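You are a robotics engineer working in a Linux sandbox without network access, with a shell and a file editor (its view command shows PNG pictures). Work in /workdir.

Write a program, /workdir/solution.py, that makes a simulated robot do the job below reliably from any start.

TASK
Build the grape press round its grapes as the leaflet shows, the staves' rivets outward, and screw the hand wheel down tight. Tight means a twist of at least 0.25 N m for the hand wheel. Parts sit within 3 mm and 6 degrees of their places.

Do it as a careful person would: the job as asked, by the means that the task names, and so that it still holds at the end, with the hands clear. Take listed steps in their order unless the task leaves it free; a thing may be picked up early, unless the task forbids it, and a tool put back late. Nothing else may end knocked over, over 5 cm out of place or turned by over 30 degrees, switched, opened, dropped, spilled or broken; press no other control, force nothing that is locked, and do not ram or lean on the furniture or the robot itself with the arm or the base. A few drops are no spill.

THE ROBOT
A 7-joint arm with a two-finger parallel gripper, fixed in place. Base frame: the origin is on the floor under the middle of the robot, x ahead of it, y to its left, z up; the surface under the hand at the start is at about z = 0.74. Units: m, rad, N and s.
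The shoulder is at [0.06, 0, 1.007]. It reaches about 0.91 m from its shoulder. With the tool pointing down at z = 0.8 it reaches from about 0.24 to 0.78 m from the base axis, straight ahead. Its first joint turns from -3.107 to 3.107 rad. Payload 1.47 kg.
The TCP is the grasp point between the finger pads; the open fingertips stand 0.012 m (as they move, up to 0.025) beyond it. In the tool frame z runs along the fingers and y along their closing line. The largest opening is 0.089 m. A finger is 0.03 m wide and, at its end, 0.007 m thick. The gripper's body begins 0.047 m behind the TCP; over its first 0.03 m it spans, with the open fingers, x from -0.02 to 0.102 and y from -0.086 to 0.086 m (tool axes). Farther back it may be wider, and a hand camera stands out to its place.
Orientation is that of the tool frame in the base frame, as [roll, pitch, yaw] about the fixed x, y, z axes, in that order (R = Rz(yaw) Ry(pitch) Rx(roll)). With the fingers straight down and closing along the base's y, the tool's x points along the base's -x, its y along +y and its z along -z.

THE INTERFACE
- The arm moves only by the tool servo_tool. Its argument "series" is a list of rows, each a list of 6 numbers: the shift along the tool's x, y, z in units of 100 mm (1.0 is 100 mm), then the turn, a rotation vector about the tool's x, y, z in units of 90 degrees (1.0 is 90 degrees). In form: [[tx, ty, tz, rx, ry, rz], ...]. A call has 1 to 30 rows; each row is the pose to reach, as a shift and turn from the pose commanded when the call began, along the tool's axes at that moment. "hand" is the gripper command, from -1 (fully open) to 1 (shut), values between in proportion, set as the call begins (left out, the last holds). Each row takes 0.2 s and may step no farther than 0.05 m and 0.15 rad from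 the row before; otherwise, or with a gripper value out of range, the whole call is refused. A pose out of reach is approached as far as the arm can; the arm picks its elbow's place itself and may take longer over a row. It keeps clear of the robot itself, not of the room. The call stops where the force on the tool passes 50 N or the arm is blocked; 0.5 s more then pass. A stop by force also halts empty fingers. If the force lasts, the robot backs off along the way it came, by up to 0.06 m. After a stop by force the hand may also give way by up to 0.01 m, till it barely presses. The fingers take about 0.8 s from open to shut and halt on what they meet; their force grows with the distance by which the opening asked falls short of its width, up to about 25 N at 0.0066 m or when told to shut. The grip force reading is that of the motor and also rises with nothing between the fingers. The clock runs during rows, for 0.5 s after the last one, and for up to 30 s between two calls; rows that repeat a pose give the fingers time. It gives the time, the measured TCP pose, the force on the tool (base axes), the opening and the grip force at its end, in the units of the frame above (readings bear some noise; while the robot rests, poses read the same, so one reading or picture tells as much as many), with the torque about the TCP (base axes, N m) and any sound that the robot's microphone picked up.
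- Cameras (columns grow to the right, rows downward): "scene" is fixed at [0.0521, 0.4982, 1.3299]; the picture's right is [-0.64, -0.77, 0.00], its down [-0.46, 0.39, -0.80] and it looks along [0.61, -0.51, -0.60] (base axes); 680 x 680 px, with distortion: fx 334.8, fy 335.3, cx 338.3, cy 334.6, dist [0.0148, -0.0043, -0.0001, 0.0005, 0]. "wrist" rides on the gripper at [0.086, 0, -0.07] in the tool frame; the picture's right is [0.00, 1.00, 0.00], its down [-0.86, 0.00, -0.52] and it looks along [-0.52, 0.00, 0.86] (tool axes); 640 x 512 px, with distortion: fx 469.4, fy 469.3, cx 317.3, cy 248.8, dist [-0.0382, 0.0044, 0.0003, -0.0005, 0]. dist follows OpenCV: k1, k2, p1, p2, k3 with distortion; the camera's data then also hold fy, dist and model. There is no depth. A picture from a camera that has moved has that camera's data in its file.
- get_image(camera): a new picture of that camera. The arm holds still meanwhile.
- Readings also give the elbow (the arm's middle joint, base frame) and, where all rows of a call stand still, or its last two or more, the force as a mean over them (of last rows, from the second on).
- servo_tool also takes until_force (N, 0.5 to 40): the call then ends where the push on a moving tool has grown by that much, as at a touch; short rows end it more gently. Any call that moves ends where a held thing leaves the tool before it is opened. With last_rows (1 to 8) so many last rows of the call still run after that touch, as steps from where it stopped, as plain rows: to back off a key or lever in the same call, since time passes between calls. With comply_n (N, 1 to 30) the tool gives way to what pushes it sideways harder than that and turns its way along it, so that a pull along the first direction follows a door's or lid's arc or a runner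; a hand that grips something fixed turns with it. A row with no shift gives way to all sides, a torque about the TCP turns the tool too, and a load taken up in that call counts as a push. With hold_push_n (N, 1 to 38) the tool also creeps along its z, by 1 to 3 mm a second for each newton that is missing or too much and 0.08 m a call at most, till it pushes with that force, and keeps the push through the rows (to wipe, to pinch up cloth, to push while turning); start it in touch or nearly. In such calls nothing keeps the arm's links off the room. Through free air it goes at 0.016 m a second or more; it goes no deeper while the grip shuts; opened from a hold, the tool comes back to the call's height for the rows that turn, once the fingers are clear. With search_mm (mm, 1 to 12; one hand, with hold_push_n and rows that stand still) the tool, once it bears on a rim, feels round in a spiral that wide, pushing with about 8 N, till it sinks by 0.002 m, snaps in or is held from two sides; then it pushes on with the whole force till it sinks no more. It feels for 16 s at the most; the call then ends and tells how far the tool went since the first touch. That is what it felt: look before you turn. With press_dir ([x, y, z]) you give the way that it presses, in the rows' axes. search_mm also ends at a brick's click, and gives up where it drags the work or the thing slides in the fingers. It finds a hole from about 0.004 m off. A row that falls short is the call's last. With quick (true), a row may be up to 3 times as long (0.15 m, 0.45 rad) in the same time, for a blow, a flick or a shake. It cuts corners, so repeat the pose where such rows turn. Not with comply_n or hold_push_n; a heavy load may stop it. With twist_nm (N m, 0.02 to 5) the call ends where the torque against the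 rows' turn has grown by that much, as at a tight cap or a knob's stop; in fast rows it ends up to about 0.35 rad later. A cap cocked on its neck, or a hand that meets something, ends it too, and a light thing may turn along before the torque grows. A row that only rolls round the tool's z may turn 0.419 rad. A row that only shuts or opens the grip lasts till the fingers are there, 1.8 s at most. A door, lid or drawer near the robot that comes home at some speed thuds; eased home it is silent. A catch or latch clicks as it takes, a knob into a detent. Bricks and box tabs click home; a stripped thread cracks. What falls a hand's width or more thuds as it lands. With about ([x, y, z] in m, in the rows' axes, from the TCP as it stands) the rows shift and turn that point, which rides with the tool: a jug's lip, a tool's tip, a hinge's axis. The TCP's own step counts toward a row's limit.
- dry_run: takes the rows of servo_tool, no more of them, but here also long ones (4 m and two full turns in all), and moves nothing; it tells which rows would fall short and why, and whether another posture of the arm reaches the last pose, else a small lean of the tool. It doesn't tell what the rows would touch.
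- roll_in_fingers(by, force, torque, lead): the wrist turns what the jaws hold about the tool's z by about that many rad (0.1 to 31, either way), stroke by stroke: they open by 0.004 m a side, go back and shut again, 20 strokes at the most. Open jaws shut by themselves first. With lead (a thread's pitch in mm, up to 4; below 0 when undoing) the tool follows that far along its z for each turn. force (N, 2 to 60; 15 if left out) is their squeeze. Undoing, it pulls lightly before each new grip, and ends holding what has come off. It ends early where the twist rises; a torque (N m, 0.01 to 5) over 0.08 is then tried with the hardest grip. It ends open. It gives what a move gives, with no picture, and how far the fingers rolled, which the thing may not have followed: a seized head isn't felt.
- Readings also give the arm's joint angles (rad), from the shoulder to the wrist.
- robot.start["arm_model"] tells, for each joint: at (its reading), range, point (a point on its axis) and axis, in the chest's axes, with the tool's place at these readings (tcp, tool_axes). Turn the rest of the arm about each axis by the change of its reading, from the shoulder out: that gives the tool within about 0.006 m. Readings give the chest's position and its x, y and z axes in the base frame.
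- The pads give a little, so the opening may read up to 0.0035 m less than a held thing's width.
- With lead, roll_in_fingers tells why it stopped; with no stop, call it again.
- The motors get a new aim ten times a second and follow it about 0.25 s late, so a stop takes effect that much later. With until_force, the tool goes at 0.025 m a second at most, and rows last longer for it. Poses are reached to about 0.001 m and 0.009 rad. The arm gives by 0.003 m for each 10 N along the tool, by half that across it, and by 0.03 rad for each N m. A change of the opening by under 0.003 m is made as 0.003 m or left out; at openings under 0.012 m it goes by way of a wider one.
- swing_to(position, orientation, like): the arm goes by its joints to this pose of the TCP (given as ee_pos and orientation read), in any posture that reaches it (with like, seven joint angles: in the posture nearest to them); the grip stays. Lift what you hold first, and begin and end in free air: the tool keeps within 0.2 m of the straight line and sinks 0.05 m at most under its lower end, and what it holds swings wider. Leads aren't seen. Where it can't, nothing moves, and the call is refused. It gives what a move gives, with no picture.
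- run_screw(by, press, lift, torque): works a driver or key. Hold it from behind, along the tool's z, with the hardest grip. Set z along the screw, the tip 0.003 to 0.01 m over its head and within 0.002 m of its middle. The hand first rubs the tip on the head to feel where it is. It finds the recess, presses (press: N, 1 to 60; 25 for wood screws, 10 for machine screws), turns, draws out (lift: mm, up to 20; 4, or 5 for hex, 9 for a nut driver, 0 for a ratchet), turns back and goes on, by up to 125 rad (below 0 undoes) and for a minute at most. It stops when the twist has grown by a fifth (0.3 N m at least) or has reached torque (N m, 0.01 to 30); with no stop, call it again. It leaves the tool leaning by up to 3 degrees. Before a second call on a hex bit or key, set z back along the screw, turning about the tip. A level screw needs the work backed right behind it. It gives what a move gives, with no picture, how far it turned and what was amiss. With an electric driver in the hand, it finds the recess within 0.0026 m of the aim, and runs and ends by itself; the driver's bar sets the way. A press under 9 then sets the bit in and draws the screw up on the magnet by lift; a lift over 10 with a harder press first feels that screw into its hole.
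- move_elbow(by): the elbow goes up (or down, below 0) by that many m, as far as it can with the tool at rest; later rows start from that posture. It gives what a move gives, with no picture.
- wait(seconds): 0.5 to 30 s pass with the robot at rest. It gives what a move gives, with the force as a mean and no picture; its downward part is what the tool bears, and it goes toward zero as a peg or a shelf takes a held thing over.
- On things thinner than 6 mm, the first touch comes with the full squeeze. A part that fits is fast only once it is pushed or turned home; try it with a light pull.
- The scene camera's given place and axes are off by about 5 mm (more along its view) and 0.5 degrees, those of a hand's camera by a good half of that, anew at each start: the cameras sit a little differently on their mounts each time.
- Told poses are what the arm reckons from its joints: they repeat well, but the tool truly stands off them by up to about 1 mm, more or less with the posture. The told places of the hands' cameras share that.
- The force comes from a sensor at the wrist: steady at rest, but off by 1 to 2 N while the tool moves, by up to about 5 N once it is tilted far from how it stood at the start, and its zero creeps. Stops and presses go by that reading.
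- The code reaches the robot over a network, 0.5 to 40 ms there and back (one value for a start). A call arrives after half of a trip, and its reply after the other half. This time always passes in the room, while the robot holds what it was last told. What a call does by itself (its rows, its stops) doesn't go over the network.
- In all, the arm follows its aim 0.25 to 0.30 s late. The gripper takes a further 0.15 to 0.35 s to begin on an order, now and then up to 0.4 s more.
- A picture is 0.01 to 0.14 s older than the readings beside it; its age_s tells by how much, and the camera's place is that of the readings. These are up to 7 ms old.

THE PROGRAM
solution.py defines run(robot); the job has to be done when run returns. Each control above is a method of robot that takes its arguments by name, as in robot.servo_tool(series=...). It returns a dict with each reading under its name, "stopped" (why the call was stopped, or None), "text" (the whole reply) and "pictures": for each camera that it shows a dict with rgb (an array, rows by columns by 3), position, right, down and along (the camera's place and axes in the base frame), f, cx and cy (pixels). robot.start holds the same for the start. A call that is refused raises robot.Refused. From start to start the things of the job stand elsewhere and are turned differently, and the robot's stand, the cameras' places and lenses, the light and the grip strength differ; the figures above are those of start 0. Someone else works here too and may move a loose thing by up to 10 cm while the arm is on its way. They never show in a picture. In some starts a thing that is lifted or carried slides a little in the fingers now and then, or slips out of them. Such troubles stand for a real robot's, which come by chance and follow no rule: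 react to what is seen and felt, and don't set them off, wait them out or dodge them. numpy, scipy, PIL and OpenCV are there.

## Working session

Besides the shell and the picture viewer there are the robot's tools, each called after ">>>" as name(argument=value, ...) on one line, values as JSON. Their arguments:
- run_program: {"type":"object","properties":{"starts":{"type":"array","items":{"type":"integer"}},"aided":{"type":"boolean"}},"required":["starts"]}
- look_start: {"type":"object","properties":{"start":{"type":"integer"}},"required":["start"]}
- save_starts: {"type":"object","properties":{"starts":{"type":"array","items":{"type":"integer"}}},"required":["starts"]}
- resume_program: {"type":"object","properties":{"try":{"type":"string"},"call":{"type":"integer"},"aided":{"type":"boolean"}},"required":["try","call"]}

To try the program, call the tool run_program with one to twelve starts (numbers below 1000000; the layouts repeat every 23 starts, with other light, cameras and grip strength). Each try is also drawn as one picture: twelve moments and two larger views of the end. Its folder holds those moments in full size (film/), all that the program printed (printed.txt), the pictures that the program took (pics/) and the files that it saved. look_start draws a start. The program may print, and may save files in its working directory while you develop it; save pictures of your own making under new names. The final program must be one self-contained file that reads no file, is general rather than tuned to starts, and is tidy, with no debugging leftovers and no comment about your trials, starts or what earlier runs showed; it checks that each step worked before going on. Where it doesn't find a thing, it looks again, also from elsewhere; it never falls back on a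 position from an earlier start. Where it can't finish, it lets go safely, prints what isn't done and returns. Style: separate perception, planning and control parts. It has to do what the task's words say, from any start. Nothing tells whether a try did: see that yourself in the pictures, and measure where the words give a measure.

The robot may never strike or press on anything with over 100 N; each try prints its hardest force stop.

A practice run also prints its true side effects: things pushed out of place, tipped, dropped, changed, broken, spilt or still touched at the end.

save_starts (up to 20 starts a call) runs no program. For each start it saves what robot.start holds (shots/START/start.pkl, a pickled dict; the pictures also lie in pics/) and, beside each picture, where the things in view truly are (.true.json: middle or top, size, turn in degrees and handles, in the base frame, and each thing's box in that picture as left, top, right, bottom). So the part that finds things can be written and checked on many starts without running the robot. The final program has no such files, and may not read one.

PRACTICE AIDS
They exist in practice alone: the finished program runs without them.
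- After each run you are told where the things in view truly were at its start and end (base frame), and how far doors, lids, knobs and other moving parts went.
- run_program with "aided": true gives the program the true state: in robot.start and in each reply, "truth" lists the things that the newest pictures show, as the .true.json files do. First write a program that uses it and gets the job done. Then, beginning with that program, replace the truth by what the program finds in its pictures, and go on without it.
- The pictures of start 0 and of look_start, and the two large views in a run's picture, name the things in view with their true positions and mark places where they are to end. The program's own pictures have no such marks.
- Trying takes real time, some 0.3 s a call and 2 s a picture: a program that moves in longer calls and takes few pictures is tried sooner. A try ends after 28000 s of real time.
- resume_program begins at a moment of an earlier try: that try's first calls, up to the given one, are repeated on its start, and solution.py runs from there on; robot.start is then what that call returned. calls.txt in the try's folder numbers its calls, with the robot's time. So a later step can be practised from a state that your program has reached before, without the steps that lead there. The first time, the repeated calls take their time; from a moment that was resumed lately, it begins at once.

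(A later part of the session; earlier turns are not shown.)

```bash
cd /workdir && cat src/c_perception.py
```

```text
# ======================================================================================
# Perception: pictures
# ======================================================================================

# Each colour as ranges of hue (degrees), saturation and log brightness against the bare table.
COLOURS = {
    "purple": ((14, 60), (0.15, 9), (-9, 9)),
    "red": ((-18, 12), (0.25, 9), (-9, 9)),
    "dark wood": ((-45, -20), (0.13, 0.47), (-9, 0.1)),
    "oak": ((-62, -41), (0.22, 9), (-9, 9)),
    "pale wood": ((-66, -42), (0.18, 0.62), (-9, 9)),
    "brass": ((-100, -66), (0.2, 9), (-9, 9)),
    "ivory": ((-999, 999), (-1, 0.2), (-0.7, 9)),
    "print": ((-999, 999), (0.16, 9), (-9, 9)),
}


def within(values, limits, softness):
    """1 well inside the limits, 0 well outside, a ramp between."""
    return np.clip(np.minimum(values - limits[0], limits[1] - values) / softness + 0.5, 0, 1)


def table_colour(pictures):
    """The colour of the bare table, which fills most of the pictures."""
    pixels = np.vstack([cv2.resize(picture["rgb"], (80, 64), interpolation=cv2.INTER_AREA)[:38]
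                        for picture in pictures]).reshape(-1, 3).astype(float)
    return np.median(pixels[np.ptp(np.log(pixels + 5), axis=1) < 0.25], axis=0)


def fill_hull(image, pixels, value):
    hull = cv2.convexHull(np.round(np.clip(pixels, -2000, 2000) * 8).astype(np.int32))
    cv2.fillConvexPoly(image, hull, value, shift=3)


class View:
    """A picture of the wrist camera, free of distortion and colour cast."""

    def __init__(self, picture, white, mount, tool, opening):
        self.lens = np.array([[picture["f"], 0, picture["cx"]],
                              [0, picture["fy"], picture["cy"]], [0, 0, 1.0]])
        axes = np.column_stack([picture["right"], picture["down"], picture["along"]])
        self.told = Pose(picture["position"], turn(turn_vector(axes)))
        self.camera = self.told * mount
        self.tool = tool
        self.fingers = finger_shape(round(opening / MM))
        self.size = np.array(picture["rgb"].shape[1::-1])
        maps = cv2.initUndistortRectifyMap(self.lens, np.array(picture["dist"], float), None,
                                           self.lens, tuple(self.size.tolist()), cv2.CV_32FC1)
        rgb = (picture["rgb"] / white).astype(np.float32)
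        self.rgb = cv2.remap(rgb, *maps, cv2.INTER_CUBIC, borderMode=cv2.BORDER_REPLICATE)
        self.shares = {}

    @cached_property
    def tones(self):
        """Hue, saturation and log brightness of each pixel."""
        red, green, blue = cv2.split(np.log(cv2.GaussianBlur(self.rgb, (0, 0), 1).clip(0) + 0.03))
        return (np.degrees(np.arctan2(blue - green, red - green)),
                np.hypot(blue - green, red - green), green)

    @cached_property
    def contrast(self):
        """Brightness and two colour differences, for finding edges."""
        mixing = np.array([[0.3, 0.6, 0.1], [1.5, -1.5, 0], [0, -1.5, 1.5]], np.float32)
        return cv2.GaussianBlur(self.rgb @ mixing.T, (0, 0), 0.6)

    def share(self, colour):
        """How well each pixel matches the colour, from 0 to 1."""
        if colour not in self.shares:
            ramps = map(within, self.tones, COLOURS[colour], (8, 0.08, 0.3))
            self.shares[colour] = np.prod(list(ramps), axis=0).astype(np.float32)
        return self.shares[colour]

    def project(self, points, camera=None):
        seen = (camera or self.camera).inverse()(points) @ self.lens.T
        return seen[:, :2] / np.maximum(seen[:, 2:], 5 * MM)

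    def frames(self, points, border=4):
        pixels = self.project(points)
        return np.all((pixels > border) & (pixels < self.size - border), axis=1)

    def shows(self, points, things):
        """Which points lie in the picture, with neither a finger nor a thing before them."""
        shown = self.frames(points)
        for shape, pose, margin in [(self.fingers, self.tool, 1 * MM)] + [
                (thing.shape, thing.pose, -0.4 * MM) for thing in things]:
            local = pose.inverse()
            shown[shown] = ~shape.hides(local(points[shown]), local(self.camera.p), margin)
        return shown

    def sample(self, image, points):
        return cv2.remap(image, np.float32(self.project(points)[None]), None, cv2.INTER_LINEAR)[0]

    def uncovered(self, things):
        """1 where the picture shows neither the fingers nor one of the things."""
        mask = np.ones(self.size[::-1], np.uint8)
        for shape, pose in [(self.fingers, self.tool)] + [(t.shape, t.pose) for t in things]:
            for solid in shape.solids:
                fill_hull(mask, self.project(pose(solid.corners)), 0)
        return cv2.erode(mask, np.ones((5, 5), np.uint8)).astype(np.float32)

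    def from_above(self, image, corner, cell, size):
        """The image laid on the level plane through corner; columns run along x, rows along y."""
        plane = np.column_stack([(cell, 0, 0), (0, cell, 0), corner - self.camera.p])
        return cv2.warpPerspective(image, self.lens @ self.camera.R.T @ plane, tuple(size),
                                   flags=cv2.INTER_LINEAR | cv2.WARP_INVERSE_MAP)


# ======================================================================================
# Perception: finding a thing by its coloured silhouette
# ======================================================================================

class Finder:
    """Looks for things in some views, leaving out what the known things cover."""

    def __init__(self, views, known):
        self.views = views
        self.masks = [view.uncovered(known) for view in views]

    def near(self, kind, guess, reach, swings):
        """The best score and pose within reach of a guess, turned by one of the swings."""
        shape, middle = kind.shape, guess(kind.shape.middle)
        cell = max(1.5 * MM, shape.radius / 45, reach / 25)
        steps = int(reach / cell)
        poses = [nudged(guess, middle, (0, 0, 0, 0, 0, swing)) for swing in swings]
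        agreement, sight = np.stack([self.votes(view, mask, kind, poses, middle, cell, steps)
                                     for view, mask in zip(self.views, self.masks)], axis=1)
        scores = agreement.sum(axis=0) / (sight.sum(axis=0) + 0.05)
        scores *= np.clip(sight.max(axis=0) / 0.7, 0, 1)
        best, row, column = np.unravel_index(scores.argmax(), scores.shape)
        shift = np.array([column - steps, row - steps, 0]) * cell
        return float(scores.max()), poses[best].shifted(shift)

    @staticmethod
    def votes(view, mask, kind, poses, middle, cell, steps):
        """For each pose and shift: the colours' agreement, and the share that is in sight."""
        eye, solids = view.camera.p, kind.shape.solids
        rays = np.array([pose(kind.shape.corners) for pose in poses]) - eye
        votes = np.zeros((2, len(poses), 2 * steps + 1, 2 * steps + 1), np.float32)
        if rays[..., 2].max() > -0.03 or not view.frames(middle[None], -60)[0]:
            return votes
        shadows = (eye + rays * ((middle[2] - eye[2]) / rays[..., 2:]))[..., :2]
        low = shadows.min(axis=(0, 1)) - 4 * cell
        size = ((shadows.max(axis=(0, 1)) - low) / cell).astype(int) + 5
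        patch = (np.r_[low - steps * cell, middle[2]], cell, (size + 2 * steps).tolist())
        sight = view.from_above(mask, *patch)
        signs = {colour: view.from_above(view.share(colour), *patch) * 2 * sight - sight
                 for colour in kind.colours}
        cuts = np.cumsum([len(solid.corners) for solid in solids])
        for k, shadow in enumerate((shadows - low) / cell):
            labels = np.zeros(size[::-1], np.uint8)
            for solid, corners in zip(solids, np.split(shadow, cuts)):
                fill_hull(labels, corners, (kind.colours + [solid.colour]).index(solid.colour) + 1)
            for label, colour in enumerate(kind.colours, 1):
                inside = (labels == label).astype(np.float32)
                around = cv2.dilate(inside, np.ones((7, 7), np.uint8)) - inside
                inside, around = inside / (inside.sum() + 1), around / (around.sum() + 1)
                votes[0, k] += cv2.matchTemplate(signs[colour], inside - around, cv2.TM_CCORR)
                votes[1, k] += cv2.matchTemplate(sight, inside + around, cv2.TM_CCORR)
        return votes / (2 * len(kind.colours))

    def coloured_spots(self, kind, tile):
        """The middles of those tiles of the table that show something of the kind's colour."""
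        corner, cell = np.array([0.15, -0.85, TABLE + kind.shape.middle[2]]), 5 * MM
        patch = (corner, cell, (170, 340))
        colour, sight = np.sum([[view.from_above(view.share(kind.colours[-1]) * mask, *patch),
                                 view.from_above(mask, *patch)]
                                for view, mask in zip(self.views, self.masks)], axis=0)
        stride = round(tile / cell)
        area = cv2.boxFilter(np.float32(colour > 0.6 * sight + 0.1), -1, (stride, stride),
                             normalize=False) * cell ** 2
        area = cv2.dilate(area, np.ones((round(kind.shape.radius / cell),) * 2, np.uint8))
        return [corner + np.array([column, row, 0]) * stride * cell
                for row, column in np.argwhere(area[::stride, ::stride] > (14 * MM) ** 2)]

    def anywhere(self, kind, yaws=None, tile=0.12):
        """Scores and poses, best first, of such things as stand somewhere on the table."""
        if yaws is None:
            yaws = np.arange(0, 2 * np.pi / kind.folds - 0.01, np.pi / 12)
        rough = [self.near(kind, Pose((*(spot - kind.shape.middle)[:2], TABLE)), tile * 0.6, yaws)
                 for spot in self.coloured_spots(kind, tile)]
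        return distinct(kind, [self.near(kind, pose, 20 * MM, np.linspace(-0.2, 0.2, 9))
                               for _, pose in distinct(kind, rough)[:4]])


def distinct(kind, finds):
    """The finds, best first, without the poorer ones at the same place."""
    kept = []
    for score, pose in sorted(finds, key=lambda find: -find[0]):
        if all(np.linalg.norm(pose(kind.shape.middle) - other(kind.shape.middle))
               > kind.shape.radius / 2 for _, other in kept):
            kept.append((score, pose))
    return kept


# ======================================================================================
# Perception: fitting a thing's edges
# ======================================================================================

@dataclass
class Matches:
    """Where a picture shows some of a shape's edge points."""
    pixels: np.ndarray
    normals: np.ndarray
    weights: np.ndarray
    due: np.ndarray           # which of the edges ought to show


def match_edges(view, camera, shape, pose, index, reach):
    """Looks across each edge, up to reach pixels either way, for a step that fits it."""
    points, along, face_a, face_b = (shape.edges[index] @ pose.R.T).transpose(1, 0, 2)
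    points = points + pose.p
    sight = unit(camera.p - points)
    facing_a, facing_b = np.sum(face_a * sight, axis=1), np.sum(face_b * sight, axis=1)
    crease = np.minimum(facing_a, facing_b) > 0
    a_first = np.where(crease, face_a[:, 2] > face_b[:, 2], facing_a > facing_b)[:, None]
    outward = np.where(a_first, 1, -1) * (face_b - face_a)
    pixels = view.project(points, camera)
    tangents = unit(view.project(points + along * 1e-4, camera) - pixels)
    normals = tangents[:, ::-1] * (1, -1)
    beyond = np.where(a_first, face_a, face_b)
    outward = outward - beyond * np.sum(outward * beyond, axis=1, keepdims=True)
    normals *= np.sign(np.sum(normals * (view.project(points + outward * 1e-4, camera) - pixels),
                              axis=1, keepdims=True))
    offsets = np.arange(-reach - 2.5, reach + 2.6, 0.5)
    lines = pixels[:, None] + offsets[:, None] * normals[:, None]

    def profile(image):
        return np.mean([cv2.remap(image, np.float32(lines + side * tangents[:, None]), None,
                                  cv2.INTER_LINEAR) for side in (-1.5, 0, 1.5)], axis=0)

    share = np.zeros(lines.shape[:2])
    for colour in set(shape.edge_colours[index]):
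        chosen = shape.edge_colours[index] == colour
        share[chosen] = profile(view.share(colour))[chosen]
    contrast = profile(view.contrast)
    change = contrast[:, 5:-3] - contrast[:, 3:-5]
    strength = np.linalg.norm(change, axis=2)
    inner, outer = share[:, :-10], share[:, 10:]
    sharp = (np.abs(face_a[:, 2] - face_b[:, 2]) > 0.5)[:, None]
    fitting = np.where(crease[:, None], sharp * (change[:, 1:-1, 0] < 0) * (0.5 + outer / 2),
                       1 - 0.85 * outer) * inner
    before, at, after = strength[:, :-2], strength[:, 1:-1], strength[:, 2:]
    offsets = offsets[5:-5]
    merit = fitting * np.sqrt(at) * (at >= after) * (at > before)
    best = np.arange(len(index)), np.argmax(merit * np.exp(-(offsets / reach) ** 2 / 2), axis=1)
    bend = np.minimum(before[best] - 2 * at[best] + after[best], -1e-6)
    found = offsets[best[1]] + np.clip((before[best] - after[best]) / bend / 4, -0.5, 0.5)
    seen = np.maximum(facing_a, facing_b) > 0.05
    weights = np.clip(merit[best] / 0.3 - 0.15, 0, 1) * seen
    return Matches(pixels + normals * found[:, None], normals, weights,
                   seen & (~crease | (weights > 0)))


def fit_edges(views, kind, others, model, spreads, reaches):
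    """Fits the parameters of model(x) -> (thing's pose, correction of the camera).

    They start at 0 with the given spreads. Returns them and the fit: the share of edges that
    lie right, among those that tell most about the worst confirmed parameter."""
    shape, x = kind.shape, np.zeros(len(spreads))
    first = Thing(kind, model(x)[0])
    indices = [np.flatnonzero(view.shows(first.pose(shape.edges[:, 0]), others + [first]))
               for view in views]
    shown = [(view, index) for view, index in zip(views, indices) if len(index)]
    if not shown:
        return x, 0.0

    def misses(x):
        pose, correction = model(x)
        return np.concatenate([
            np.sum((view.project(pose(shape.edges[index, 0]), view.camera * correction)
                    - match.pixels) * match.normals, axis=1)
            for (view, index), match in zip(shown, matches)])

    for reach in reaches:
        pose, correction = model(x)
        matches = [match_edges(view, view.camera * correction, shape, pose, index, reach)
                   for view, index in shown]
        weights = np.concatenate([match.weights for match in matches])
        miss = misses(x)
        slopes = np.column_stack([(misses(x + step) - miss) / 0.01
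                                  for step in np.diag(spreads) * 0.01])
        start, scaled = x / spreads, x / spreads
        for _ in range(6):
            rest = miss + slopes @ (scaled - start)
            trust = 0.25 * weights / (1 + (rest / max(0.7, reach / 4)) ** 2)
            scaled = scaled - np.linalg.solve(slopes.T * trust @ slopes + np.eye(len(x)),
                                              slopes.T @ (trust * rest) + scaled)
        x = scaled * spreads
    telling = slopes[np.concatenate([match.due for match in matches])] ** 2
    right = slopes[(weights > 0) & (np.abs(misses(x)) < 1.2)] ** 2
    return x, float(np.min((right.sum(axis=0) + 1) / (telling.sum(axis=0) + 1))) * (len(right) > 9)


def refine(views, thing, others, spread=(5 * MM, 5 * MM, 0, 0, 0, 0.1), reaches=(8, 5, 3, 2)):
    """The thing's pose by its edges, and how well they fit."""
    def model(x):
        return nudged(thing.pose, thing.middle, x), Pose()

    x, fit = fit_edges(views, thing.kind, others, model, np.array(spread) + 1e-9, reaches)
    return model(x)[0], fit


def hold_seen(view, kind, hold, width):
    """The tool in the frame of the thing that it holds, and how well the edges fit."""
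    def model(x):
        return view.tool * nudged(hold.inverse(), UP * (fingertip(width) - 10 * MM), x), Pose()

    sliding = np.array([3 * MM, 0.4 * MM, 3 * MM, 0.01, 0.08, 0.01])
    x, fit = fit_edges([view], kind, [], model, sliding, (24, 16, 10, 6, 4, 3))
    if np.all(np.abs(x) < sliding * (1, 9, 1, 9, 0.7, 9)):
        firm = np.array([0.7 * MM, 0.4 * MM, 0.5 * MM, 0.01, 0.015, 0.01])
        x, fit = fit_edges([view], kind, [], model, firm, (10, 6, 4, 3))
    return model(x)[0].inverse() * view.tool, fit


def calibrate(views, press, others):
    """The press's pose and the camera's true seat, from views all round the press."""
    def model(x):
        return press.pose * Pose.flat(x[0], x[1], 0, x[2]), Pose.twist(x[3:])

    spreads = np.array([10 * MM, 10 * MM, 0.1] + [3 * MM] * 3 + [0.01] * 3)
    x, fit = fit_edges(views, press.kind, others, model, spreads, (14, 10, 7, 5, 3, 2, 2))
    return *model(x), fit


# ======================================================================================
# Perception: small marks that tell which way round a thing stands
# ======================================================================================

def spout_and_feet_seen(views, pose):
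    """How red it is where a press at this pose has its spout and its feet."""
    foot = level(rectangle(104, 114, -8, 8), 5)
    marks = [foot @ turn(UP * k * 2 * np.pi / 3) for k in range(3)]
    marks.append(np.array([(-120, 0, 30), (-124, 0, 30), (-128, 0, 30)]))
    cover, total = [Thing(PRESS, pose.raised(-6 * MM))], 0.0
    for mark in marks:
        points = pose(mark * MM)
        reds = np.concatenate([view.sample(view.share("red"), points)[view.shows(points, cover)]
                               for view in views])
        total += reds.sum() / (len(reds) + 1)
    return total


def rivets_seen(views, staves, others):
    """How much greyer than the wood beside them the places of the staves' rivets are."""
    total = weight = 0.0
    for view in views:
        for stave in staves:
            points = stave.pose(np.array([(7, 0, 69), (7, -8, 69), (7, 8, 69)]) * MM)
            facing = unit(view.camera.p - points[0]) @ stave.pose.R[:, 0]
            if facing > 0.2 and view.shows(points, others + staves).all():
                rivet, *wood = view.sample(view.tones[1], points)
                total += facing * (min(wood) - rivet)
                weight += facing
    return total / (weight + 0.2)
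```

```bash
cd /workdir && cat src/d_kinematics.py src/e_planning.py src/f_control.py
```

```text
# ======================================================================================
# Planning: the arm's reach
# ======================================================================================

SHOULDER = np.array([0.06, 0.0, 0.0])
CAMERA_MOUNT = Pose((0.0863, 0.0, -0.0706),
                    np.column_stack([(0, 1, 0), (-0.856, 0, -0.517), (-0.517, 0, 0.856)]))


def tool_axes(bearing, pitch=0.0):
    """Fingers down, the camera on the side of bearing; pitch swings the fingers that way."""
    down = np.column_stack([heading(bearing), heading(bearing - np.pi / 2), -UP])
    return down @ turn((0, pitch, 0))


def azimuth(point):
    return float(np.arctan2(point[1] - SHOULDER[1], point[0] - SHOULDER[0]))


def to_polar(pose):
    """A tool pose as azimuth, radius, height, two leans and the wrist's roll."""
    angle = azimuth(pose.p)
    axes = turn(-UP * angle) @ pose.R
    lean = unit(np.cross(-UP, axes[:, 2])) * np.arccos(np.clip(-axes[2, 2], -1, 1))
    roll = Pose(R=turn(-lean) @ axes).yaw
    return np.array([angle, np.hypot(*(pose.p - SHOULDER)[:2]), pose.p[2], *lean[:2], roll])


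def from_polar(polar):
    angle, radius, height, lean_x, lean_y, roll = polar
    return Pose(SHOULDER + heading(angle) * radius + UP * height,
                turn(UP * angle) @ turn((lean_x, lean_y, 0)) @ tool_axes(roll))


def shares(rows, eased):
    """How much of a way is done after each row; eased, it starts and ends gently."""
    count = int(np.ceil(max(rows * (1.5 if eased else 1), 1)))
    done = np.arange(1, count + 1) / count
    return done * done * (3 - 2 * done) if eased else done


def straight(start, goal, step, eased=False):
    """Poses along a straight line, without the first."""
    rows = max(np.linalg.norm(goal.p - start.p) / step,
               np.linalg.norm(turn_vector(goal.R @ start.R.T)) / 0.13)
    return [between(start, goal, share) for share in shares(rows, eased)]


def arc(start, goal, step, eased=False):
    """Poses round the robot's axis, so that the wrist never rolls through its stop."""
    first, last = to_polar(start), to_polar(goal)
    change = last - first
    length = np.linalg.norm(change[:3] * (max(first[1], last[1]), 1, 1))
    swing = abs(change[0] + change[5]) + np.linalg.norm(change[3:5]) * (1 + abs(change[0]))
    return [from_polar(first + change * s)
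            for s in shares(max(length / step, swing / 0.135), eased)]


def lean_of(tool):
    return float(np.arccos(np.clip(-tool.R[2, 2], -1, 1)))


def roll_of(tool):
    return abs(to_polar(tool)[5])


class Kinematics:
    """The arm's joints, with the elbow kept up."""

    MOVING = [0, 1, 3, 4, 5, 6]
    SPARE_REACH = 6 * MM
    LARGEST_ROLL = 2.65
    LINK_RADIUS = 65 * MM

    def __init__(self, start):
        model = start["arm_model"]
        chest = Pose(start["chest position"], np.array(start["chest axes"]).T)
        self.zero = np.array(model["at"])
        self.points = chest(model["point"])
        self.axes = unit(np.array(model["axis"]) @ chest.R.T)
        self.tool = chest * Pose(model["tcp"], np.array(model["tool_axes"]).T)
        self.low, self.high = (np.array(model["range"]) + (0.1, -0.1)).T

    def forward(self, joints):
        """The tool's pose, and a point on each joint's axis with that axis."""
        link, points, axes = Pose(), [], []
        turns = turn(self.axes * (joints - self.zero)[:, None])
        for point, axis, rotation in zip(self.points, self.axes, turns):
            points.append(link(point))
            axes.append(link.R @ axis)
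            link = link * Pose(point - rotation @ point, rotation)
        return link * self.tool, np.array(points), np.array(axes)

    def links(self, joints):
        """Middles of balls that fill the wrist and the forearm."""
        tool, points, axes = self.forward(joints)
        wrist = tool([(0, 0, -0.17), (0, 0, -0.21), (0, 0, -0.25)])
        return np.vstack([wrist, points[5] - np.outer(np.arange(0, 0.3, 0.04), axes[4])])

    def solve(self, pose):
        """Joint angles that reach the pose with a little to spare, or None."""
        polar = to_polar(pose)
        if abs(polar[5]) > self.LARGEST_ROLL:
            return None
        goal = pose.shifted(heading(polar[0]) * self.SPARE_REACH)
        joints = np.array([polar[0], 0.3, 0.0, 1.5, 0.0, 1.0, -polar[5]])
        weights = np.array([1, 1, 1, 0.3, 0.3, 0.3])
        for _ in range(25):
            tool, points, axes = self.forward(joints)
            error = np.r_[goal.p - tool.p, turn_vector(goal.R @ tool.R.T)] * weights
            if np.linalg.norm(error) < 0.5 * MM:
                return joints
            jacobian = (np.hstack([np.cross(axes, tool.p - points), axes])[self.MOVING] * weights).T
            change = jacobian.T @ np.linalg.solve(jacobian @ jacobian.T + 1e-4 * np.eye(6), error)
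            joints[self.MOVING] += change * min(1.0, 0.4 / np.abs(change).max())
            joints = np.clip(joints, self.low, self.high)
        return None


# ======================================================================================
# Planning: grips, places and paths
# ======================================================================================

class Room:
    """What is known to stand on the table."""

    def __init__(self):
        self.things = []
        self.press = None
        self.table = None             # a patch of the table on which things were seen to stand

    def add(self, kind, pose, **details):
        self.things.append(Thing(kind, pose, **details))
        return self.things[-1]

    def without(self, *left_out):
        return [thing for thing in self.things if thing not in left_out]

    def loose(self, kind):
        return [thing for thing in self.things if thing.kind is kind and not thing.built_in]

    def staves_in(self, rack):
        return [thing for thing in self.things if thing.rack is rack]

    def mark_table(self):
        corners = np.vstack([thing.pose(thing.shape.corners)[:, :2] for thing in self.things])
        self.table = Solid(np.vstack([level(corners, 0), level(corners, 2)]))

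    def clearance(self, points, limit, ignored=()):
        """How far the points are from the nearest thing, up to limit."""
        things = self.without(*ignored)
        boxes = np.array([bounds(thing.shape, thing.pose) for thing in things]) + [[-limit], [limit]]
        rows = np.ascontiguousarray(points.T)
        met = np.all((boxes[:, 0] < rows.max(axis=1)) & (boxes[:, 1] > rows.min(axis=1)), axis=1)
        for k in np.flatnonzero(met):
            near = points[np.all((rows > boxes[k, 0, :, None]) & (rows < boxes[k, 1, :, None]), axis=0)]
            if len(near):
                limit = min(limit, things[k].shape.distance(things[k].pose.inverse()(near)).min())
        return limit


@dataclass(eq=False)
class Grip:
    """A way to take a thing."""
    thing: Thing
    width: float
    hold: Pose                # the tool in the thing's frame
    tool: Pose = None         # the tool as it takes the thing
    opening: float = 0.0      # of the fingers as they come down
    cost: float = 0.0
    escape: tuple = (0, 0, 0)     # sideways shift that frees the thing before it is lifted

    @property
    def release(self):
        return max(self.width + 5 * MM, 15 * MM)

    def load(self):
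        """Points on the thing, in the tool frame."""
        return self.hold.inverse()(self.thing.shape.surface(4 * MM))


@dataclass(eq=False)
class Move:
    """A grip and where it takes the thing: to a place in the press, or aside onto the table."""
    grip: Grip
    goal: Pose
    place: Pose = None
    tipped: bool = False
    drop: float = 0.0

    @property
    def tool(self):
        """The tool as it lets go: the thing is then `drop` too high where it is held."""
        if not self.tipped:
            return (self.goal * self.grip.hold).raised(self.drop)
        held_at = self.grip.hold.p[0]
        far_end = -np.copysign(self.grip.thing.shape.half_size[0], held_at)
        tip = (0, 0, 0, 0, self.drop / (far_end - held_at), 0)
        return self.goal * nudged(self.grip.hold, X * far_end, tip)


def leaning_hold(pitch, width):
    """The tool in a pinch's frame, leaning about the closing line, its lowest part at the origin."""
    axes = tool_axes(0, pitch)
    tip = np.array([np.cos(pitch) * np.clip(pitch, -0.8, 0.8), 0, abs(np.sin(pitch))]) * 15 * MM
    return Pose(tip - axes[:, 2] * fingertip(width), axes)


class Planner:
    PITCHES = (0, 0.12, -0.12, 0.24, -0.24, 0.38, -0.38, 0.52, 0.66, 0.8, 0.92)
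    LIFT = 40 * MM
    PATH_MARGIN = 10 * MM

    def __init__(self, kinematics, room):
        self.kinematics, self.room = kinematics, room

    def reaches(self, tool):
        """Whether the arm gets there with its wrist and forearm clear."""
        joints, radius = self.kinematics.solve(tool), self.kinematics.LINK_RADIUS
        if joints is None:
            return False
        balls = self.kinematics.links(joints)
        return balls[:, 2].min() > TABLE + radius and self.room.clearance(balls, radius) >= radius

    def clear(self, points, tools, margin, ignored=()):
        """Whether points that ride with the tool keep off the things at all these poses."""
        return all(self.room.clearance(tool(points), margin, ignored) >= margin for tool in tools)

    def gripper_fits(self, tool, grip, opening, margin):
        """Whether the gripper can come straight down to the pose and work its fingers there."""
        shut, wide = (gripper_points(round(width / MM)) for width in (grip.width, opening))
        column = [tool.raised(height * MM) for height in (0, 10, 25, 45, 70, 100)]
        return (tool(shut)[:, 2].min() > TABLE + 0.5 * MM
                and self.clear(shut, column[:1], margin, [grip.thing])
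                and self.clear(wide, column, margin, [grip.thing]))

    # ---- taking a thing

    def grips(self, thing):
        """All ways to take the thing as it lies, whether they can be done or not."""
        found = []
        for pinch in thing.kind.pinches:
            frame = thing.pose * pinch.pose
            if frame.R[2, 2] < 0.85:
                continue
            for side, pitch, skew in product((0, np.pi), self.PITCHES, pinch.skews):
                hold = pinch.pose * Pose.flat(0, 0, 0, side) * leaning_hold(pitch, pinch.width)
                tool = nudged(thing.pose, frame.p, (0, 0, 0, 0, 0, skew)) * hold
                opening = (pinch.width + 30 * MM * abs(np.sin(skew))) / np.cos(skew) + 18 * MM
                cost = pinch.cost + max(2 * pitch, -4 * pitch) + 3 * abs(skew) + roll_of(tool) ** 2 / 8
                if opening < FULL_OPENING:
                    found.append(Grip(thing, pinch.width, hold, tool, opening, cost))
        return sorted(found, key=lambda grip: grip.cost)

    def can_take(self, grip, margin):
        """Whether the grip can be done; finds the shift that frees a thing under an overhang."""
        if not (self.gripper_fits(grip.tool, grip, grip.opening, margin)
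                and self.reaches(grip.tool) and self.reaches(grip.tool.raised(self.LIFT))):
            return False
        if grip.thing.rack:
            return True
        ignored = [grip.thing]
        carried = np.vstack([grip.load(), gripper_points(round(grip.width / MM))])
        shifts = [np.zeros(3)] + [heading(k * np.pi / 6) * length * MM
                                  for length in (12, 24, 40, 60) for k in range(12)]
        for shift in shifts:
            low = grip.tool.raised(2 * MM)
            slide = [low.shifted(shift * s) for s in (0.25, 0.5, 0.75)]
            rise = [low.shifted(shift).raised(height * MM) for height in range(0, 60, 8)]
            if (self.clear(carried, rise, min(margin, 3 * MM), ignored)
                    and self.clear(carried, slide, 0.0, ignored) and self.reaches(rise[3])):
                grip.escape = shift
                return True
        return False

    # ---- setting it down

    def can_set(self, move, largest_drop=0.0, margin=1.5 * MM):
        """Whether the move can end as planned; finds the least drop that lets the fingers open."""
        for move.drop in np.arange(0, largest_drop + 0.5 * MM, MM):
            if self.gripper_fits(move.tool, move.grip, move.grip.release, margin):
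                return self.reaches(move.tool) and self.reaches(move.tool.raised(2 * self.LIFT))
        return False

    def moves_into(self, grips, step, places):
        """All moves of these grips to the places in the press, the cheapest first."""
        found = []
        for grip, place, fold in product(grips, places, range(step.kind.folds)):
            spin = Pose.flat(0, 0, 0, fold * 2 * np.pi / step.kind.folds)
            move = Move(grip, self.room.press.pose * place * spin, place, step.tipped)
            if lean_of(move.tool) <= step.lean:
                found.append((grip.cost + roll_of(move.tool) ** 2 / 8, move))
        return [move for _, move in sorted(found, key=lambda pair: pair[0])]

    def direct_move(self, thing, step, places, margin):
        takes = lru_cache(maxsize=None)(lambda grip: self.can_take(grip, margin))
        for move in self.moves_into(self.grips(thing), step, places):
            if takes(move.grip) and self.can_set(move, step.drop):
                return move
        return None

    def free_spots(self, thing):
        """Free places on the table within easy reach, the roomy and near ones first."""
        size, found = np.linalg.norm(thing.shape.half_size[:2]), []
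        for angle, radius in product(np.arange(-1.1, 1.1, 0.05), np.arange(0.36, 0.66, 0.03)):
            spot = SHOULDER + heading(angle) * radius + UP * TABLE
            column = spot + np.outer([4, 14, 30, 45, 100], UP) * MM
            room = self.room.clearance(column, size + 60 * MM, [thing]) - size
            if room > 5 * MM and self.room.table.distance(spot)[0] < -size / 2 - 10 * MM:
                found.append((np.linalg.norm(spot - thing.middle) / 8 - room, spot))
        return [spot for _, spot in sorted(found, key=lambda pair: pair[0])]

    def moves_aside(self, grip, spots):
        """Moves that set the gripped thing upright on the table."""
        middle = grip.thing.shape.middle * (1, 1, 0)
        for spot in spots:
            moves = [Move(grip, Pose.flat(*spot, yaw) * Pose(-middle))
                     for yaw in np.arange(12) * np.pi / 6]
            for move in sorted(moves, key=lambda move: roll_of(move.tool)):
                if (self.clear(grip.load(), [move.tool], 5 * MM, [grip.thing])
                        and self.can_set(move, margin=5 * MM)):
                    yield move

    def staging_move(self, thing, step, places, margin):
        """A move to a spot on the table from where the thing can go straight to its place."""
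        spots, was = self.free_spots(thing)[:40:4], thing.pose
        grips = (grip for grip in self.grips(thing) if self.can_take(grip, margin))
        for grip in islice(grips, 4):
            for move in islice(self.moves_aside(grip, spots), 12):
                thing.pose = move.goal
                onward = self.direct_move(thing, step, places, 3 * MM)
                thing.pose = was
                if onward:
                    return move
        return None

    def next_move(self, thing, step, places):
        for margin, plan in product((4 * MM, 1.5 * MM), (self.direct_move, self.staging_move)):
            move = plan(thing, step, places, margin)
            if move:
                return move
        return None

    # ---- getting there

    def lifted(self, tool, height):
        """The pose at that height, drawn in toward the robot as far as its reach needs."""
        for inward in np.arange(0, 0.13, 0.015):
            pose = Pose((*tool.p[:2], height), tool.R).shifted(-heading(azimuth(tool.p)) * inward)
            if self.kinematics.solve(pose) is not None:
                return pose
        return None

    def route(self, start, goal, points, ignored=()):
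        """The two corners of the lowest clear path up, over and down, or None."""
        ends = [min(self.room.clearance(end(points), 2 * MM, ignored), 2 * MM) for end in (start, goal)]
        for height in np.arange(max(start.p[2], goal.p[2]), 1.25, 0.015):
            first = start if height - start.p[2] < MM else self.lifted(start, height)
            last = goal if height - goal.p[2] < MM else self.lifted(goal, height)
            if first is None or last is None:
                return None
            over = arc(first, last, 12 * MM)
            if (self.clear(points, over, self.PATH_MARGIN, ignored)
                    and self.clear(points, straight(start, first, 12 * MM), ends[0] - MM, ignored)
                    and self.clear(points, straight(last, goal, 12 * MM), ends[1] - MM, ignored)
                    and all(self.reaches(pose) for pose in over[2:-1:4])):
                return first, last
        return None

    def hover(self, tool, points, least, ignored=()):
        """The lowest pose, at least so far over this one, that is free all round and above."""
        for height in np.arange(least, 0.2, 5 * MM):
            column = [tool.raised(height + extra * MM) for extra in (0, 20, 40, 60)]
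            if self.clear(points, column, self.PATH_MARGIN, ignored):
                return self.lifted(tool, tool.p[2] + height)
        return None

    def viewpoint(self, target, distance, roll=0.0, pitch=0.5):
        """A pose that aims the camera at the target, as near to that roll and pitch as can be."""
        for share, extra in product((1, 0.6, 0.3, 0), (0, 0.2, -0.2, 0.4, -0.4)):
            tool = Pose(R=tool_axes(azimuth(target) + roll * share, pitch + extra))
            camera = tool * CAMERA_MOUNT
            tool = tool.shifted(target - camera((0, 0, distance)))
            if self.reaches(tool) and self.clear(gripper_points(89), [tool], 15 * MM):
                return tool
        return None


# ======================================================================================
# Control: the arm
# ======================================================================================

class Setback(Exception):
    """A step didn't work; it may be tried again."""


class Slipped(Setback):
    """The part has left the fingers."""


class Arm:
    """Motions of the tool. `aim` is the commanded pose, kept in step with the readings."""

    def __init__(self, robot):
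        self.robot = robot
        self.reading = robot.start
        self.aim = self.pose
        self.holding = False

    @property
    def pose(self):
        axes = Rotation.from_euler("xyz", self.reading["orientation"]).as_matrix()
        return Pose(self.reading["ee_pos"], axes)

    @property
    def opening(self):
        return self.reading["grip_width"]

    @property
    def force(self):
        return np.array(self.reading.get("mean force", self.reading["force"]))

    def call(self, control, **arguments):
        """Runs one control and returns why it stopped, or None."""
        try:
            self.reading = getattr(self.robot, control)(**arguments)
        except self.robot.Refused as refusal:
            raise Setback(f"{control} was refused: {refusal}") from None
        stop, self.aim = self.reading["stopped"], self.pose
        if self.holding and ("left the tool" in (stop or "") or self.opening < 2 * MM):
            self.holding = False
            raise Slipped("the part left the fingers")
        return stop

    def follow(self, poses, opening=None, **options):
        """Runs through the poses and returns why it stopped early, or None."""
        if opening is not None:
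            options["hand"] = float(np.clip(1 - 2 * opening / FULL_OPENING, -1, 1))
        poses = list(poses)
        while poses:
            origin, rows = self.aim.inverse(), []
            while poses and len(rows) < 30:
                step = origin * poses[0]
                swing = turn_vector(step.R)
                if rows and np.linalg.norm(swing) > 2.8:
                    break
                rows.append(np.r_[step.p * 10, swing / (np.pi / 2)].tolist())
                target = poses.pop(0)
            stop = self.call("servo_tool", series=rows, **options)
            if not stop and np.linalg.norm(self.pose.p - target.p) > 8 * MM:
                stop = "the pose wasn't reached"
            if stop:
                return stop
            self.aim = between(target, self.pose, min(1.0, 0.25 + np.linalg.norm(rows[-1]) / 1.5))
        return None

    def travel(self, poses, opening=None):
        """Runs through free air and comes to rest."""
        stop = self.follow(poses + poses[-1:], opening)
        if stop:
            raise Setback(stop)

    @property
    def stride(self):
        return (28 if self.holding else 46) * MM

    def move(self, goal, opening=None):
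        self.travel(straight(self.aim, goal, self.stride, self.holding), opening)

    def sweep(self, goal, opening=None):
        self.travel(arc(self.aim, goal, self.stride, self.holding), opening)

    def touch(self, goal, force, step=4.5 * MM, **options):
        """Moves until the force has grown that much; tells whether it did."""
        return self.follow(straight(self.aim, goal, step), until_force=force, **options) is not None

    def set_fingers(self, opening):
        self.holding = False
        self.follow([self.aim] * 3, opening)

    def swing(self, goal, joints):
        self.call("swing_to", position=goal.p.tolist(), like=joints.tolist(),
                  orientation=Rotation.from_matrix(goal.R).as_euler("xyz").tolist())

    def raise_elbow(self):
        if abs(self.reading["joint angles"][2]) > 0.6:
            self.call("move_elbow", by=0.2)

    def picture(self):
        return self.robot.get_image(camera="wrist")["pictures"]["wrist"]
```

```bash
cd /workdir && cat src/g_scout.py src/h_job.py dbg.py lg.sh ed.py inhand.py
```

```text
# ======================================================================================
# Control: looking about
# ======================================================================================

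class Scout:
    """Takes the camera round and keeps the room's list of things up to date."""

    FOUND = 0.5               # silhouette score from which a part counts as seen
    RACK_FOUND = 0.3

    def __init__(self, arm, planner):
        self.arm, self.planner, self.room = arm, planner, planner.room
        self.white, self.mount = None, Pose()

    def shot(self):
        return self.arm.picture(), self.arm.pose, self.arm.opening

    def develop(self, shots):
        return [View(picture, self.white, self.mount, tool, opening)
                for picture, tool, opening in shots]

    def look(self):
        return self.develop([self.shot()])[0]

    def go(self, goal, opening, grip=None):
        """Travels clear of all things, with the fingers at that opening or holding the grip."""
        widest = max(opening, self.arm.opening)
        points, ignored = gripper_points(round(widest / MM)), []
        if grip:
            points, ignored = np.vstack([points, grip.load()]), [grip.thing]
        corners = goal and self.planner.route(self.arm.pose, goal, points, ignored)
        if not corners:
            raise Setback("there is no clear path")
        first, last = corners
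        if np.linalg.norm(first.p - self.arm.pose.p) > MM:
            self.arm.move(first)
        self.arm.sweep(last, None if grip else opening)
        if last is not goal:
            self.arm.move(goal)

    def shot_of(self, target, distance, roll=0.0, pitch=0.5):
        self.go(self.planner.viewpoint(target, distance, roll, pitch), FULL_OPENING)
        return self.shot()

    def sweep_table(self, spread=0.8):
        """Pictures of the whole table, from high above it."""
        angles = np.linspace(-spread, spread, 9) * (-1 if self.arm.pose.p[1] > 0 else 1)
        poses = [Pose(SHOULDER + heading(angle) * 0.53 + UP * (TABLE + 0.43),
                      tool_axes(angle, 0.4 if k % 2 else 0.8)) for k, angle in enumerate(angles)]
        self.arm.swing(poses[0], self.planner.kinematics.solve(poses[0]))
        shots = []
        for pose in poses:
            self.arm.sweep(pose, FULL_OPENING)
            shots.append(self.shot())
        return shots

    # ---- the first survey

    def survey(self):
        shots = self.sweep_table()
        self.white = table_colour([picture for picture, _, _ in shots])
        if not self.find_furniture(self.develop(shots)):
            shots += self.sweep_table(1.1)
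            if not self.find_furniture(self.develop(shots)):
                raise Setback("the press and its two racks weren't found")
        shots += self.calibrate_on_press(shots)
        views = self.develop(shots)
        for rack in self.room.loose(RACK):
            self.orient_rack(rack, views)
        for step in STEPS[1:]:
            self.find_parts(step.kind, len(step.places), views)
        self.room.mark_table()

    def find_furniture(self, views):
        room = self.room
        room.things = []
        for score, pose in Finder(views, []).anywhere(PRESS)[:1]:
            if score > self.FOUND:
                room.press = room.add(PRESS, pose)
        for score, pose in Finder(views, room.things).anywhere(PRINTS, np.linspace(-1, 1, 21))[:1]:
            if score > self.RACK_FOUND:
                room.add(LEAFLET, pose)
        for score, pose in Finder(views, room.things).anywhere(stocked_rack(RACK_SLOTS))[:2]:
            if score > self.RACK_FOUND:
                rack = room.add(RACK, pose)
                for slot in RACK_SLOTS:
                    room.add(STAVE, pose * slot, rack=rack, slot=slot)
        return room.press in room.things and len(room.loose(RACK)) == 2

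    def calibrate_on_press(self, earlier):
        """Looks at the press from all round, for its pose and for the camera's true seat."""
        press, others = self.room.press, self.room.without(self.room.press)
        shots = [self.shot_of(press.pose(UP * 60 * MM), 0.35, roll, pitch) for roll, pitch in
                 ((0, 0.5), (1.6, 0), (2.4, 0.2), (0, 0.12), (-1.6, 0), (-2.4, 0.2))]
        press.pose, self.mount, fit = calibrate(self.develop(earlier + shots), press, others)
        if fit < 0.6:
            raise Setback("the press couldn't be measured")
        views = self.develop(shots)
        press.pose = max((press.pose * Pose(R=socket.R) for socket in SOCKETS),
                         key=lambda pose: spout_and_feet_seen(views, pose))
        return shots

    def orient_rack(self, rack, views):
        """Finds out which way the rivets face, looking from the rack's ends if need be."""
        others = self.room.without(rack, *self.room.staves_in(rack))
        outward = np.sign((rack.pose.p - self.room.press.pose.p) @ rack.pose.R[:, 0])
        ends = [rack.pose((side * outward * 70 * MM, 0, 0)) for side in (1, -1)]
        while True:
            ways = [refine(views, Thing(stocked_rack(RACK_SLOTS), rack.pose * Pose.flat(0, 0, 0, yaw)),
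                           others)[0] for yaw in (0, np.pi)]
            rivets = [rivets_seen(views, [Thing(STAVE, way * slot) for slot in RACK_SLOTS], others)
                      for way in ways]
            if (max(rivets) > 0.06 and min(rivets) < max(rivets) / 3) or not ends:
                return self.set_rack(rack, ways[int(np.argmax(rivets))])
            views = views + self.develop([self.shot_of(ends.pop(0) + UP * 60 * MM, 0.3)])

    def set_rack(self, rack, pose):
        rack.pose = pose
        for stave in self.room.staves_in(rack):
            stave.pose = pose * stave.slot

    def find_parts(self, kind, count, views):
        """Adds up to so many parts of the kind that the views show."""
        for score, pose in Finder(views, self.room.things).anywhere(kind)[:count]:
            if score > self.FOUND:
                self.room.add(kind, refine(views, Thing(kind, pose), self.room.things)[0])

    # ---- looking again

    def relocate(self, thing, views, reach, swing):
        """Measures the thing anew if it is within reach of where it was; tells whether it is."""
        group, sought, least = [thing], thing, self.FOUND
        if thing.rack:
            staves = self.room.staves_in(thing.rack)
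            group, least = staves + [thing.rack], self.RACK_FOUND
            sought = Thing(stocked_rack(tuple(stave.slot for stave in staves)), thing.rack.pose)
        others = self.room.without(*group)
        finder = Finder(views, others)
        swing = min(swing, np.pi / (2 if thing.rack else sought.kind.folds))
        score, pose = finder.near(sought.kind, sought.pose, reach, np.arange(-swing, swing + 0.01, 0.1))
        if reach > 20 * MM:
            score, pose = finder.near(sought.kind, pose, 15 * MM, np.linspace(-0.15, 0.15, 7))
        if score < least:
            return False
        pose, _ = refine(views, Thing(sought.kind, pose), others, reaches=(10, 6, 4, 2, 2))
        if thing.rack:
            self.set_rack(thing.rack, pose)
        else:
            thing.pose = pose
        return True

    def search_round(self, thing):
        """Looks for a thing that isn't where it was, and forgets it if it isn't near either."""
        views = []
        for roll in (0.0, 0.9):
            views += self.develop([self.shot_of(thing.middle, 0.42, roll)])
            if self.relocate(thing, views, 0.13, np.pi):
                return
        self.room.things.remove(thing)
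        raise Setback(f"the {thing.kind.name} is gone")

    def search_table(self, kind):
        self.go(self.planner.viewpoint(self.room.press.middle, 0.42), FULL_OPENING)
        self.find_parts(kind, 1, self.develop(self.sweep_table()))
        if not self.room.loose(kind):
            raise Setback(f"no {kind.name} was found")


# ======================================================================================
# Control: the job
# ======================================================================================

class Builder:
    SETBACKS_PER_PART = 6
    TOUCH = 6.0               # N

    def __init__(self, robot):
        self.arm, self.room = Arm(robot), Room()
        self.planner = Planner(Kinematics(robot.start), self.room)
        self.scout = Scout(self.arm, self.planner)

    def build(self):
        self.scout.survey()
        for step in STEPS:
            places = list(step.places)
            while places:
                places.remove(self.fit_one(step, places))

    def fit_one(self, step, places):
        """Brings one part to one of the places, and returns that place."""
        for _ in range(self.SETBACKS_PER_PART):
            try:
                if not self.room.loose(step.kind):
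                    self.scout.search_table(step.kind)
                thing = min(self.room.loose(step.kind),
                            key=lambda part: np.linalg.norm((part.middle - SHOULDER)[:2]))
                move = self.approach(thing, step, places)
                self.take(move.grip)
                if move.place is None:
                    self.set_aside(move)
                    continue
                self.set_in(move, step)
                self.inspect(thing, move)
                thing.built_in = True
                return move.place
            except Slipped as setback:
                print(f"{step.kind.name}: {setback}")
                spot = np.array([*self.arm.pose.p[:2], TABLE + 0.03])
                self.room.things.remove(thing)
                self.back_off()
                for roll, pitch in ((0, 0.5), (1.6, 0), (2.4, 0.2), (0, 0.12), (-1.6, 0), (-2.4, 0.2)):
                    self.scout.shot_of(spot, 0.33, roll, pitch)
                return places[0]
            except Setback as setback:
                print(f"{step.kind.name}: {setback}")
                self.back_off()
        raise Setback(f"a {step.kind.name} couldn't be fitted")

    def back_off(self):
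        self.arm.set_fingers(min(self.arm.opening + 8 * MM, FULL_OPENING))
        self.arm.follow(straight(self.arm.pose, self.arm.pose.raised(60 * MM), 20 * MM))

    # ---- taking a part

    def approach(self, thing, step, places):
        """Hovers over the thing until a fresh picture bears out the plan; returns the move."""
        seen = False
        for _ in range(5):
            move = self.planner.next_move(thing, step, places)
            if move is None:
                raise Setback("no grip was found")
            grip = move.grip
            hover = self.planner.hover(grip.tool, gripper_points(round(grip.opening / MM)), 70 * MM)
            if seen and hover and near(hover, self.arm.pose, 12 * MM, 0.3):
                return move
            self.scout.go(hover, grip.opening)
            seen = self.scout.relocate(thing, [self.scout.look()], 10 * MM, 0.1)
            if not seen:
                self.scout.search_round(thing)
        raise Setback("it doesn't lie still")

    def take(self, grip):
        arm, thing = self.arm, grip.thing
        above = grip.tool.raised(thing.pose(thing.shape.corners)[:, 2].max() + 8 * MM
                                 - grip.tool(gripper_points(round(grip.opening / MM)))[:, 2].min())
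        arm.move(above, grip.opening)
        if arm.touch(grip.tool, self.TOUCH):
            raise Setback("the fingers met something on their way down")
        arm.set_fingers(0.0)
        if abs(arm.opening - grip.width) > 3.5 * MM:
            raise Setback(f"the fingers closed to {arm.opening / MM:.0f} mm")
        grip.hold = grip.hold * grip.tool.inverse() * arm.pose
        arm.holding, start, width = True, arm.aim, arm.opening
        if np.any(grip.escape):
            arm.move(arm.pose.raised(2 * MM))
            arm.move(arm.pose.shifted(grip.escape))
        if arm.touch(arm.pose.raised(self.planner.LIFT / 2 + 2 * MM), 15.0):
            raise Setback("it is caught")
        if abs(arm.opening - width) > 1.2 * MM:
            arm.touch(start, self.TOUCH)
            raise Setback("it slid in the fingers")
        thing.rack = None

    # ---- setting it down

    def carry(self, move, least):
        """Takes the part to over its goal and sees how it sits in the fingers."""
        grip = move.grip
        points = np.vstack([grip.load(), gripper_points(round(grip.width / MM))])
        self.scout.go(self.planner.hover(move.tool, points, least, [grip.thing]), grip.width, grip)
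        hold, fit = hold_seen(self.scout.look(), grip.thing.kind, grip.hold, grip.width)
        if fit > 0.5:
            grip.hold = hold

    def lower(self, move, height):
        """Lines the part up and lowers it to that height over its goal; tells whether it touched."""
        goal = move.tool.raised(height)
        self.arm.move(Pose((*goal.p[:2], max(self.arm.aim.p[2], goal.p[2])), goal.R))
        return self.arm.touch(goal, self.TOUCH)

    def height_over_goal(self, move):
        return self.arm.pose.p[2] - move.tool.p[2]

    def let_go(self, move):
        self.arm.set_fingers(move.grip.release)
        move.grip.thing.pose = move.goal
        self.arm.move(self.planner.lifted(self.arm.pose, self.arm.pose.p[2] + 90 * MM))

    def set_aside(self, move):
        self.carry(move, 30 * MM)
        self.lower(move, -4 * MM)
        self.let_go(move)

    def set_in(self, move, step):
        for _ in range(3):
            self.carry(move, max(step.entry - move.drop, 0) + 12 * MM)
            if not self.planner.can_set(move, step.drop + 4 * MM, 1 * MM):
                raise Setback("it sits askew in the fingers")
            entry = step.entry - move.drop
            self.lower(move, 0 if move.drop else -3 * MM)
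            left = self.height_over_goal(move)
            if left < 2.5 * MM:
                break
            if step.kind is STAVE and left < entry - 1 * MM:
                self.arm.set_fingers(move.grip.release)
                self.arm.touch(move.tool, self.TOUCH)
                self.height_over_goal(move)
                break
            if step.kind is WHEEL and left < step.entry + 1 * MM:
                return self.screw_down(move)
            self.arm.move(self.arm.pose.raised(10 * MM))
        else:
            raise Setback("it doesn't go in")
        self.let_go(move)

    def inspect(self, thing, move):
        view = self.scout.look()
        spread = (3 * MM, 3 * MM, 3 * MM, 0.03, 0.03, 0.05)
        pose, fit = refine([view], thing, self.room.without(thing), spread, (14, 10, 6, 4, 2, 2))
        return pose, fit

    def screw_down(self, move):
        for _ in range(6):
            stop = self.arm.call("roll_in_fingers", by=12.6, lead=2, torque=0.4, force=20)
            self.arm.holding = False
            if self.arm.reading["fingers rolled"] < 12:
                break
        move.grip.thing.pose = move.goal
        self.arm.move(self.arm.pose.raised(90 * MM))


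def run(robot):
    try:
        Builder(robot).build()
        print("The press is built.")
    except Setback as setback:
        print(f"Not done: {setback}")


# ---------------------------------------------------------------- DEBUG TAIL
import pickle as _pk, json as _js, time as _tm
_log=open('log.txt','w',buffering=1); _S={'n':0,'t':0,'views':[],'room':None,'truth':None}
_print=print
def L(*a): _print(f"[{_S['n']} t{_S['t']:.0f}]",*a,file=_log)
def print(*a): L('PRINT',*a); _print(f"[{_S['n']}]",*[str(x)[:150] for x in a])
def F(p): return f'({p.p[0]*1e3:.1f},{p.p[1]*1e3:.1f},{(p.p[2]-TABLE)*1e3:.1f},{np.degrees(p.yaw):.1f},t{np.degrees(p.tilt):.1f})'
def D(a,b,c=np.zeros(3)): return f'd{((a(c)-b(c))*1e3).round(1).tolist()}r{np.degrees(turn_vector(a.R@b.R.T)).round(1).tolist()}'
_call=Arm.call
def _c(self,control,**k):
    _S['n']+=1
    try: return _call(self,control,**k)
    finally:
        r=self.reading;_S['t']=r['time']
        L(' ',control,len(k.get('series',[])),{a:(round(b,2) if isinstance(b,float) else b) for a,b in k.items() if a not in('series','position','like','orientation')},F(self.pose),'w%.1f'%(r['grip_width']*1e3),'F',r['force'],r['ft_torque'],'J3 %.1f'%r['joint angles'][2],r['stopped'] or '')
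Arm.call=_c
def _pic(self):
    _S['n']+=1;r=self.robot.get_image(camera='wrist');_S['truth']=r.get('truth')
    room=_S['room'];_S['views'].append(dict(n=_S['n'],tool=(self.pose.p,self.pose.R),opening=self.opening,truth=r.get('truth'),white=_S['scout'].white,mount=(_S['scout'].mount.p,_S['scout'].mount.R),things=[(t.kind.name,t.pose.p,t.pose.R,t.built_in) for t in room.things]))
    _pk.dump(_S['views'],open('views.pkl','wb'));L('  picture');return r['pictures']['wrist']
Arm.picture=_pic
def _wrap(o,name,after):
    f=getattr(o,name) if not isinstance(o,dict) else o[name]
    def g(*a,**k):
        t=_tm.process_time();r=f(*a,**k);s=after(r,*a,**k)
        if s: L(name,s,f'{_tm.process_time()-t:.1f}s')
        return r
    o.__setitem__(name,g) if isinstance(o,dict) else setattr(o,name,g)
def _init(r,self,arm,pl): _S['room']=pl.room;_S['scout']=self
_wrap(Scout,'__init__',_init)
_wrap(Finder,'near',lambda r,s,k,g,reach,sw: len(s.views)<3 and f'{k.name} {r[0]:.2f} {D(r[1],g)}')
_wrap(Finder,'anywhere',lambda r,s,k,*a: f'{k.name} '+' '.join(f'{x:.2f}{F(p)}' for x,p in r[:3]))
_wrap(globals(),'refine',lambda r,v,t,*a,**k: f'{t.kind.name} {F(r[0])} fit {r[1]:.2f} {D(r[0],t.pose,t.shape.middle)}')
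def _hs(r,v,k,h,w):
    _S['views'][-1]['hold']=(k.name,h.p,h.R,w,r[0].p,r[0].R);_pk.dump(_S['views'],open('views.pkl','wb'))
    return f'{k.name} fit {r[1]:.2f} origin {D(r[0].inverse(),h.inverse())} at pads {D(r[0].inverse(),h.inverse(),h(UP*0.014))}'
_wrap(globals(),'hold_seen',_hs)
_wrap(globals(),'calibrate',lambda r,*a: f'{F(r[0])} {(r[1].p*1e3).round(1)} {(turn_vector(r[1].R)*1e3).round(1)} {r[2]:.2f}')
_wrap(globals(),'rivets_seen',lambda r,*a: f'{r:.2f}')
_wrap(Planner,'next_move',lambda r,s,t,*a: f'{t.kind.name} '+('NONE' if r is None else f'from {F(t.pose)} lean {lean_of(r.grip.tool):.2f} roll {roll_of(r.grip.tool):.1f} open {r.grip.opening*1e3:.0f} esc {np.round(r.grip.escape,3)} to {F(r.goal)} drop {r.drop*1e3:.0f} {"ASIDE" if r.place is None else ""}'))
_wrap(Builder,'height_over_goal',lambda r,*a: f'{r*1e3:.1f}')
#!/bin/bash
# lg.sh RUN FROM TO
awk -v a=$2 -v b=$3 '{n=substr($1,2)+0; if(n>=a&&n<=b) print}' runs/*$1/log.txt | grep -v '  picture' | cut -c1-200 | sed "s/ t[0-9]*\]/]/; s/servo_tool/s/; s/ \[[-0-9., ]*\] J3 [-0-9.]*//; s/stopped in row \([0-9]*\): the force on the tool changed.*/touch\1/; s/, /,/g; s/ [0-9.]*s$//; s/'until_force': /uf/; s/'hand': /h/; s/origin.*at pads//; s/esc \[0. 0. 0.\]//; s/  */ /g"
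def sub(f,a,b):
    f=[x for x in __import__('glob').glob(f'/workdir/src/{f}*')+[f]][0]
    s=open(f).read(); assert s.count(a)==1,(f,s.count(a),a); open(f,'w').write(s.replace(a,b))
def cut(f,a,b,new=''):
    f=[x for x in __import__('glob').glob(f'/workdir/src/{f}*')+[f]][0]
    s=open(f).read(); i=s.index(a); j=s.index(b,i) if b else len(s); open(f,'w').write(s[:i]+new+s[j:])
from off import *
import sys
def views_of(d):
    V=pickle.load(open(d+'/views.pkl','rb'))
    fs=sorted(glob.glob(d+'/pics/*wrist.png'))
    ns=[int(os.path.basename(f).split('_')[0]) for f in fs]
    assert len(ns)>=len(V),(len(ns),len(V))
    ns=ns[-len(V):]
    for v,n in zip(V,ns): v['file']=n
    white=V[-1]['white'];mount=Pose(*V[-1]['mount'])
    def mk(v): return View(load(d,v['file']),white,mount,Pose(*v['tool']),v['opening'])
    return V,mk
if __name__=='__main__':
    d=sys.argv[1];V,mk=views_of(d);ims=[]
    H=[v for v in V if 'hold' in v]
    for k in map(int,sys.argv[2:]):
        v=H[k];view=mk(v);name,hp,hR,w,rp,rR=v['hold']
        im=draw(view,[Thing(KINDS[name],view.tool*Pose(rp,rR).inverse())],2)
        ims.append(im[240:840,440:840])
    save('a',grid(ims,len(ims)))
```

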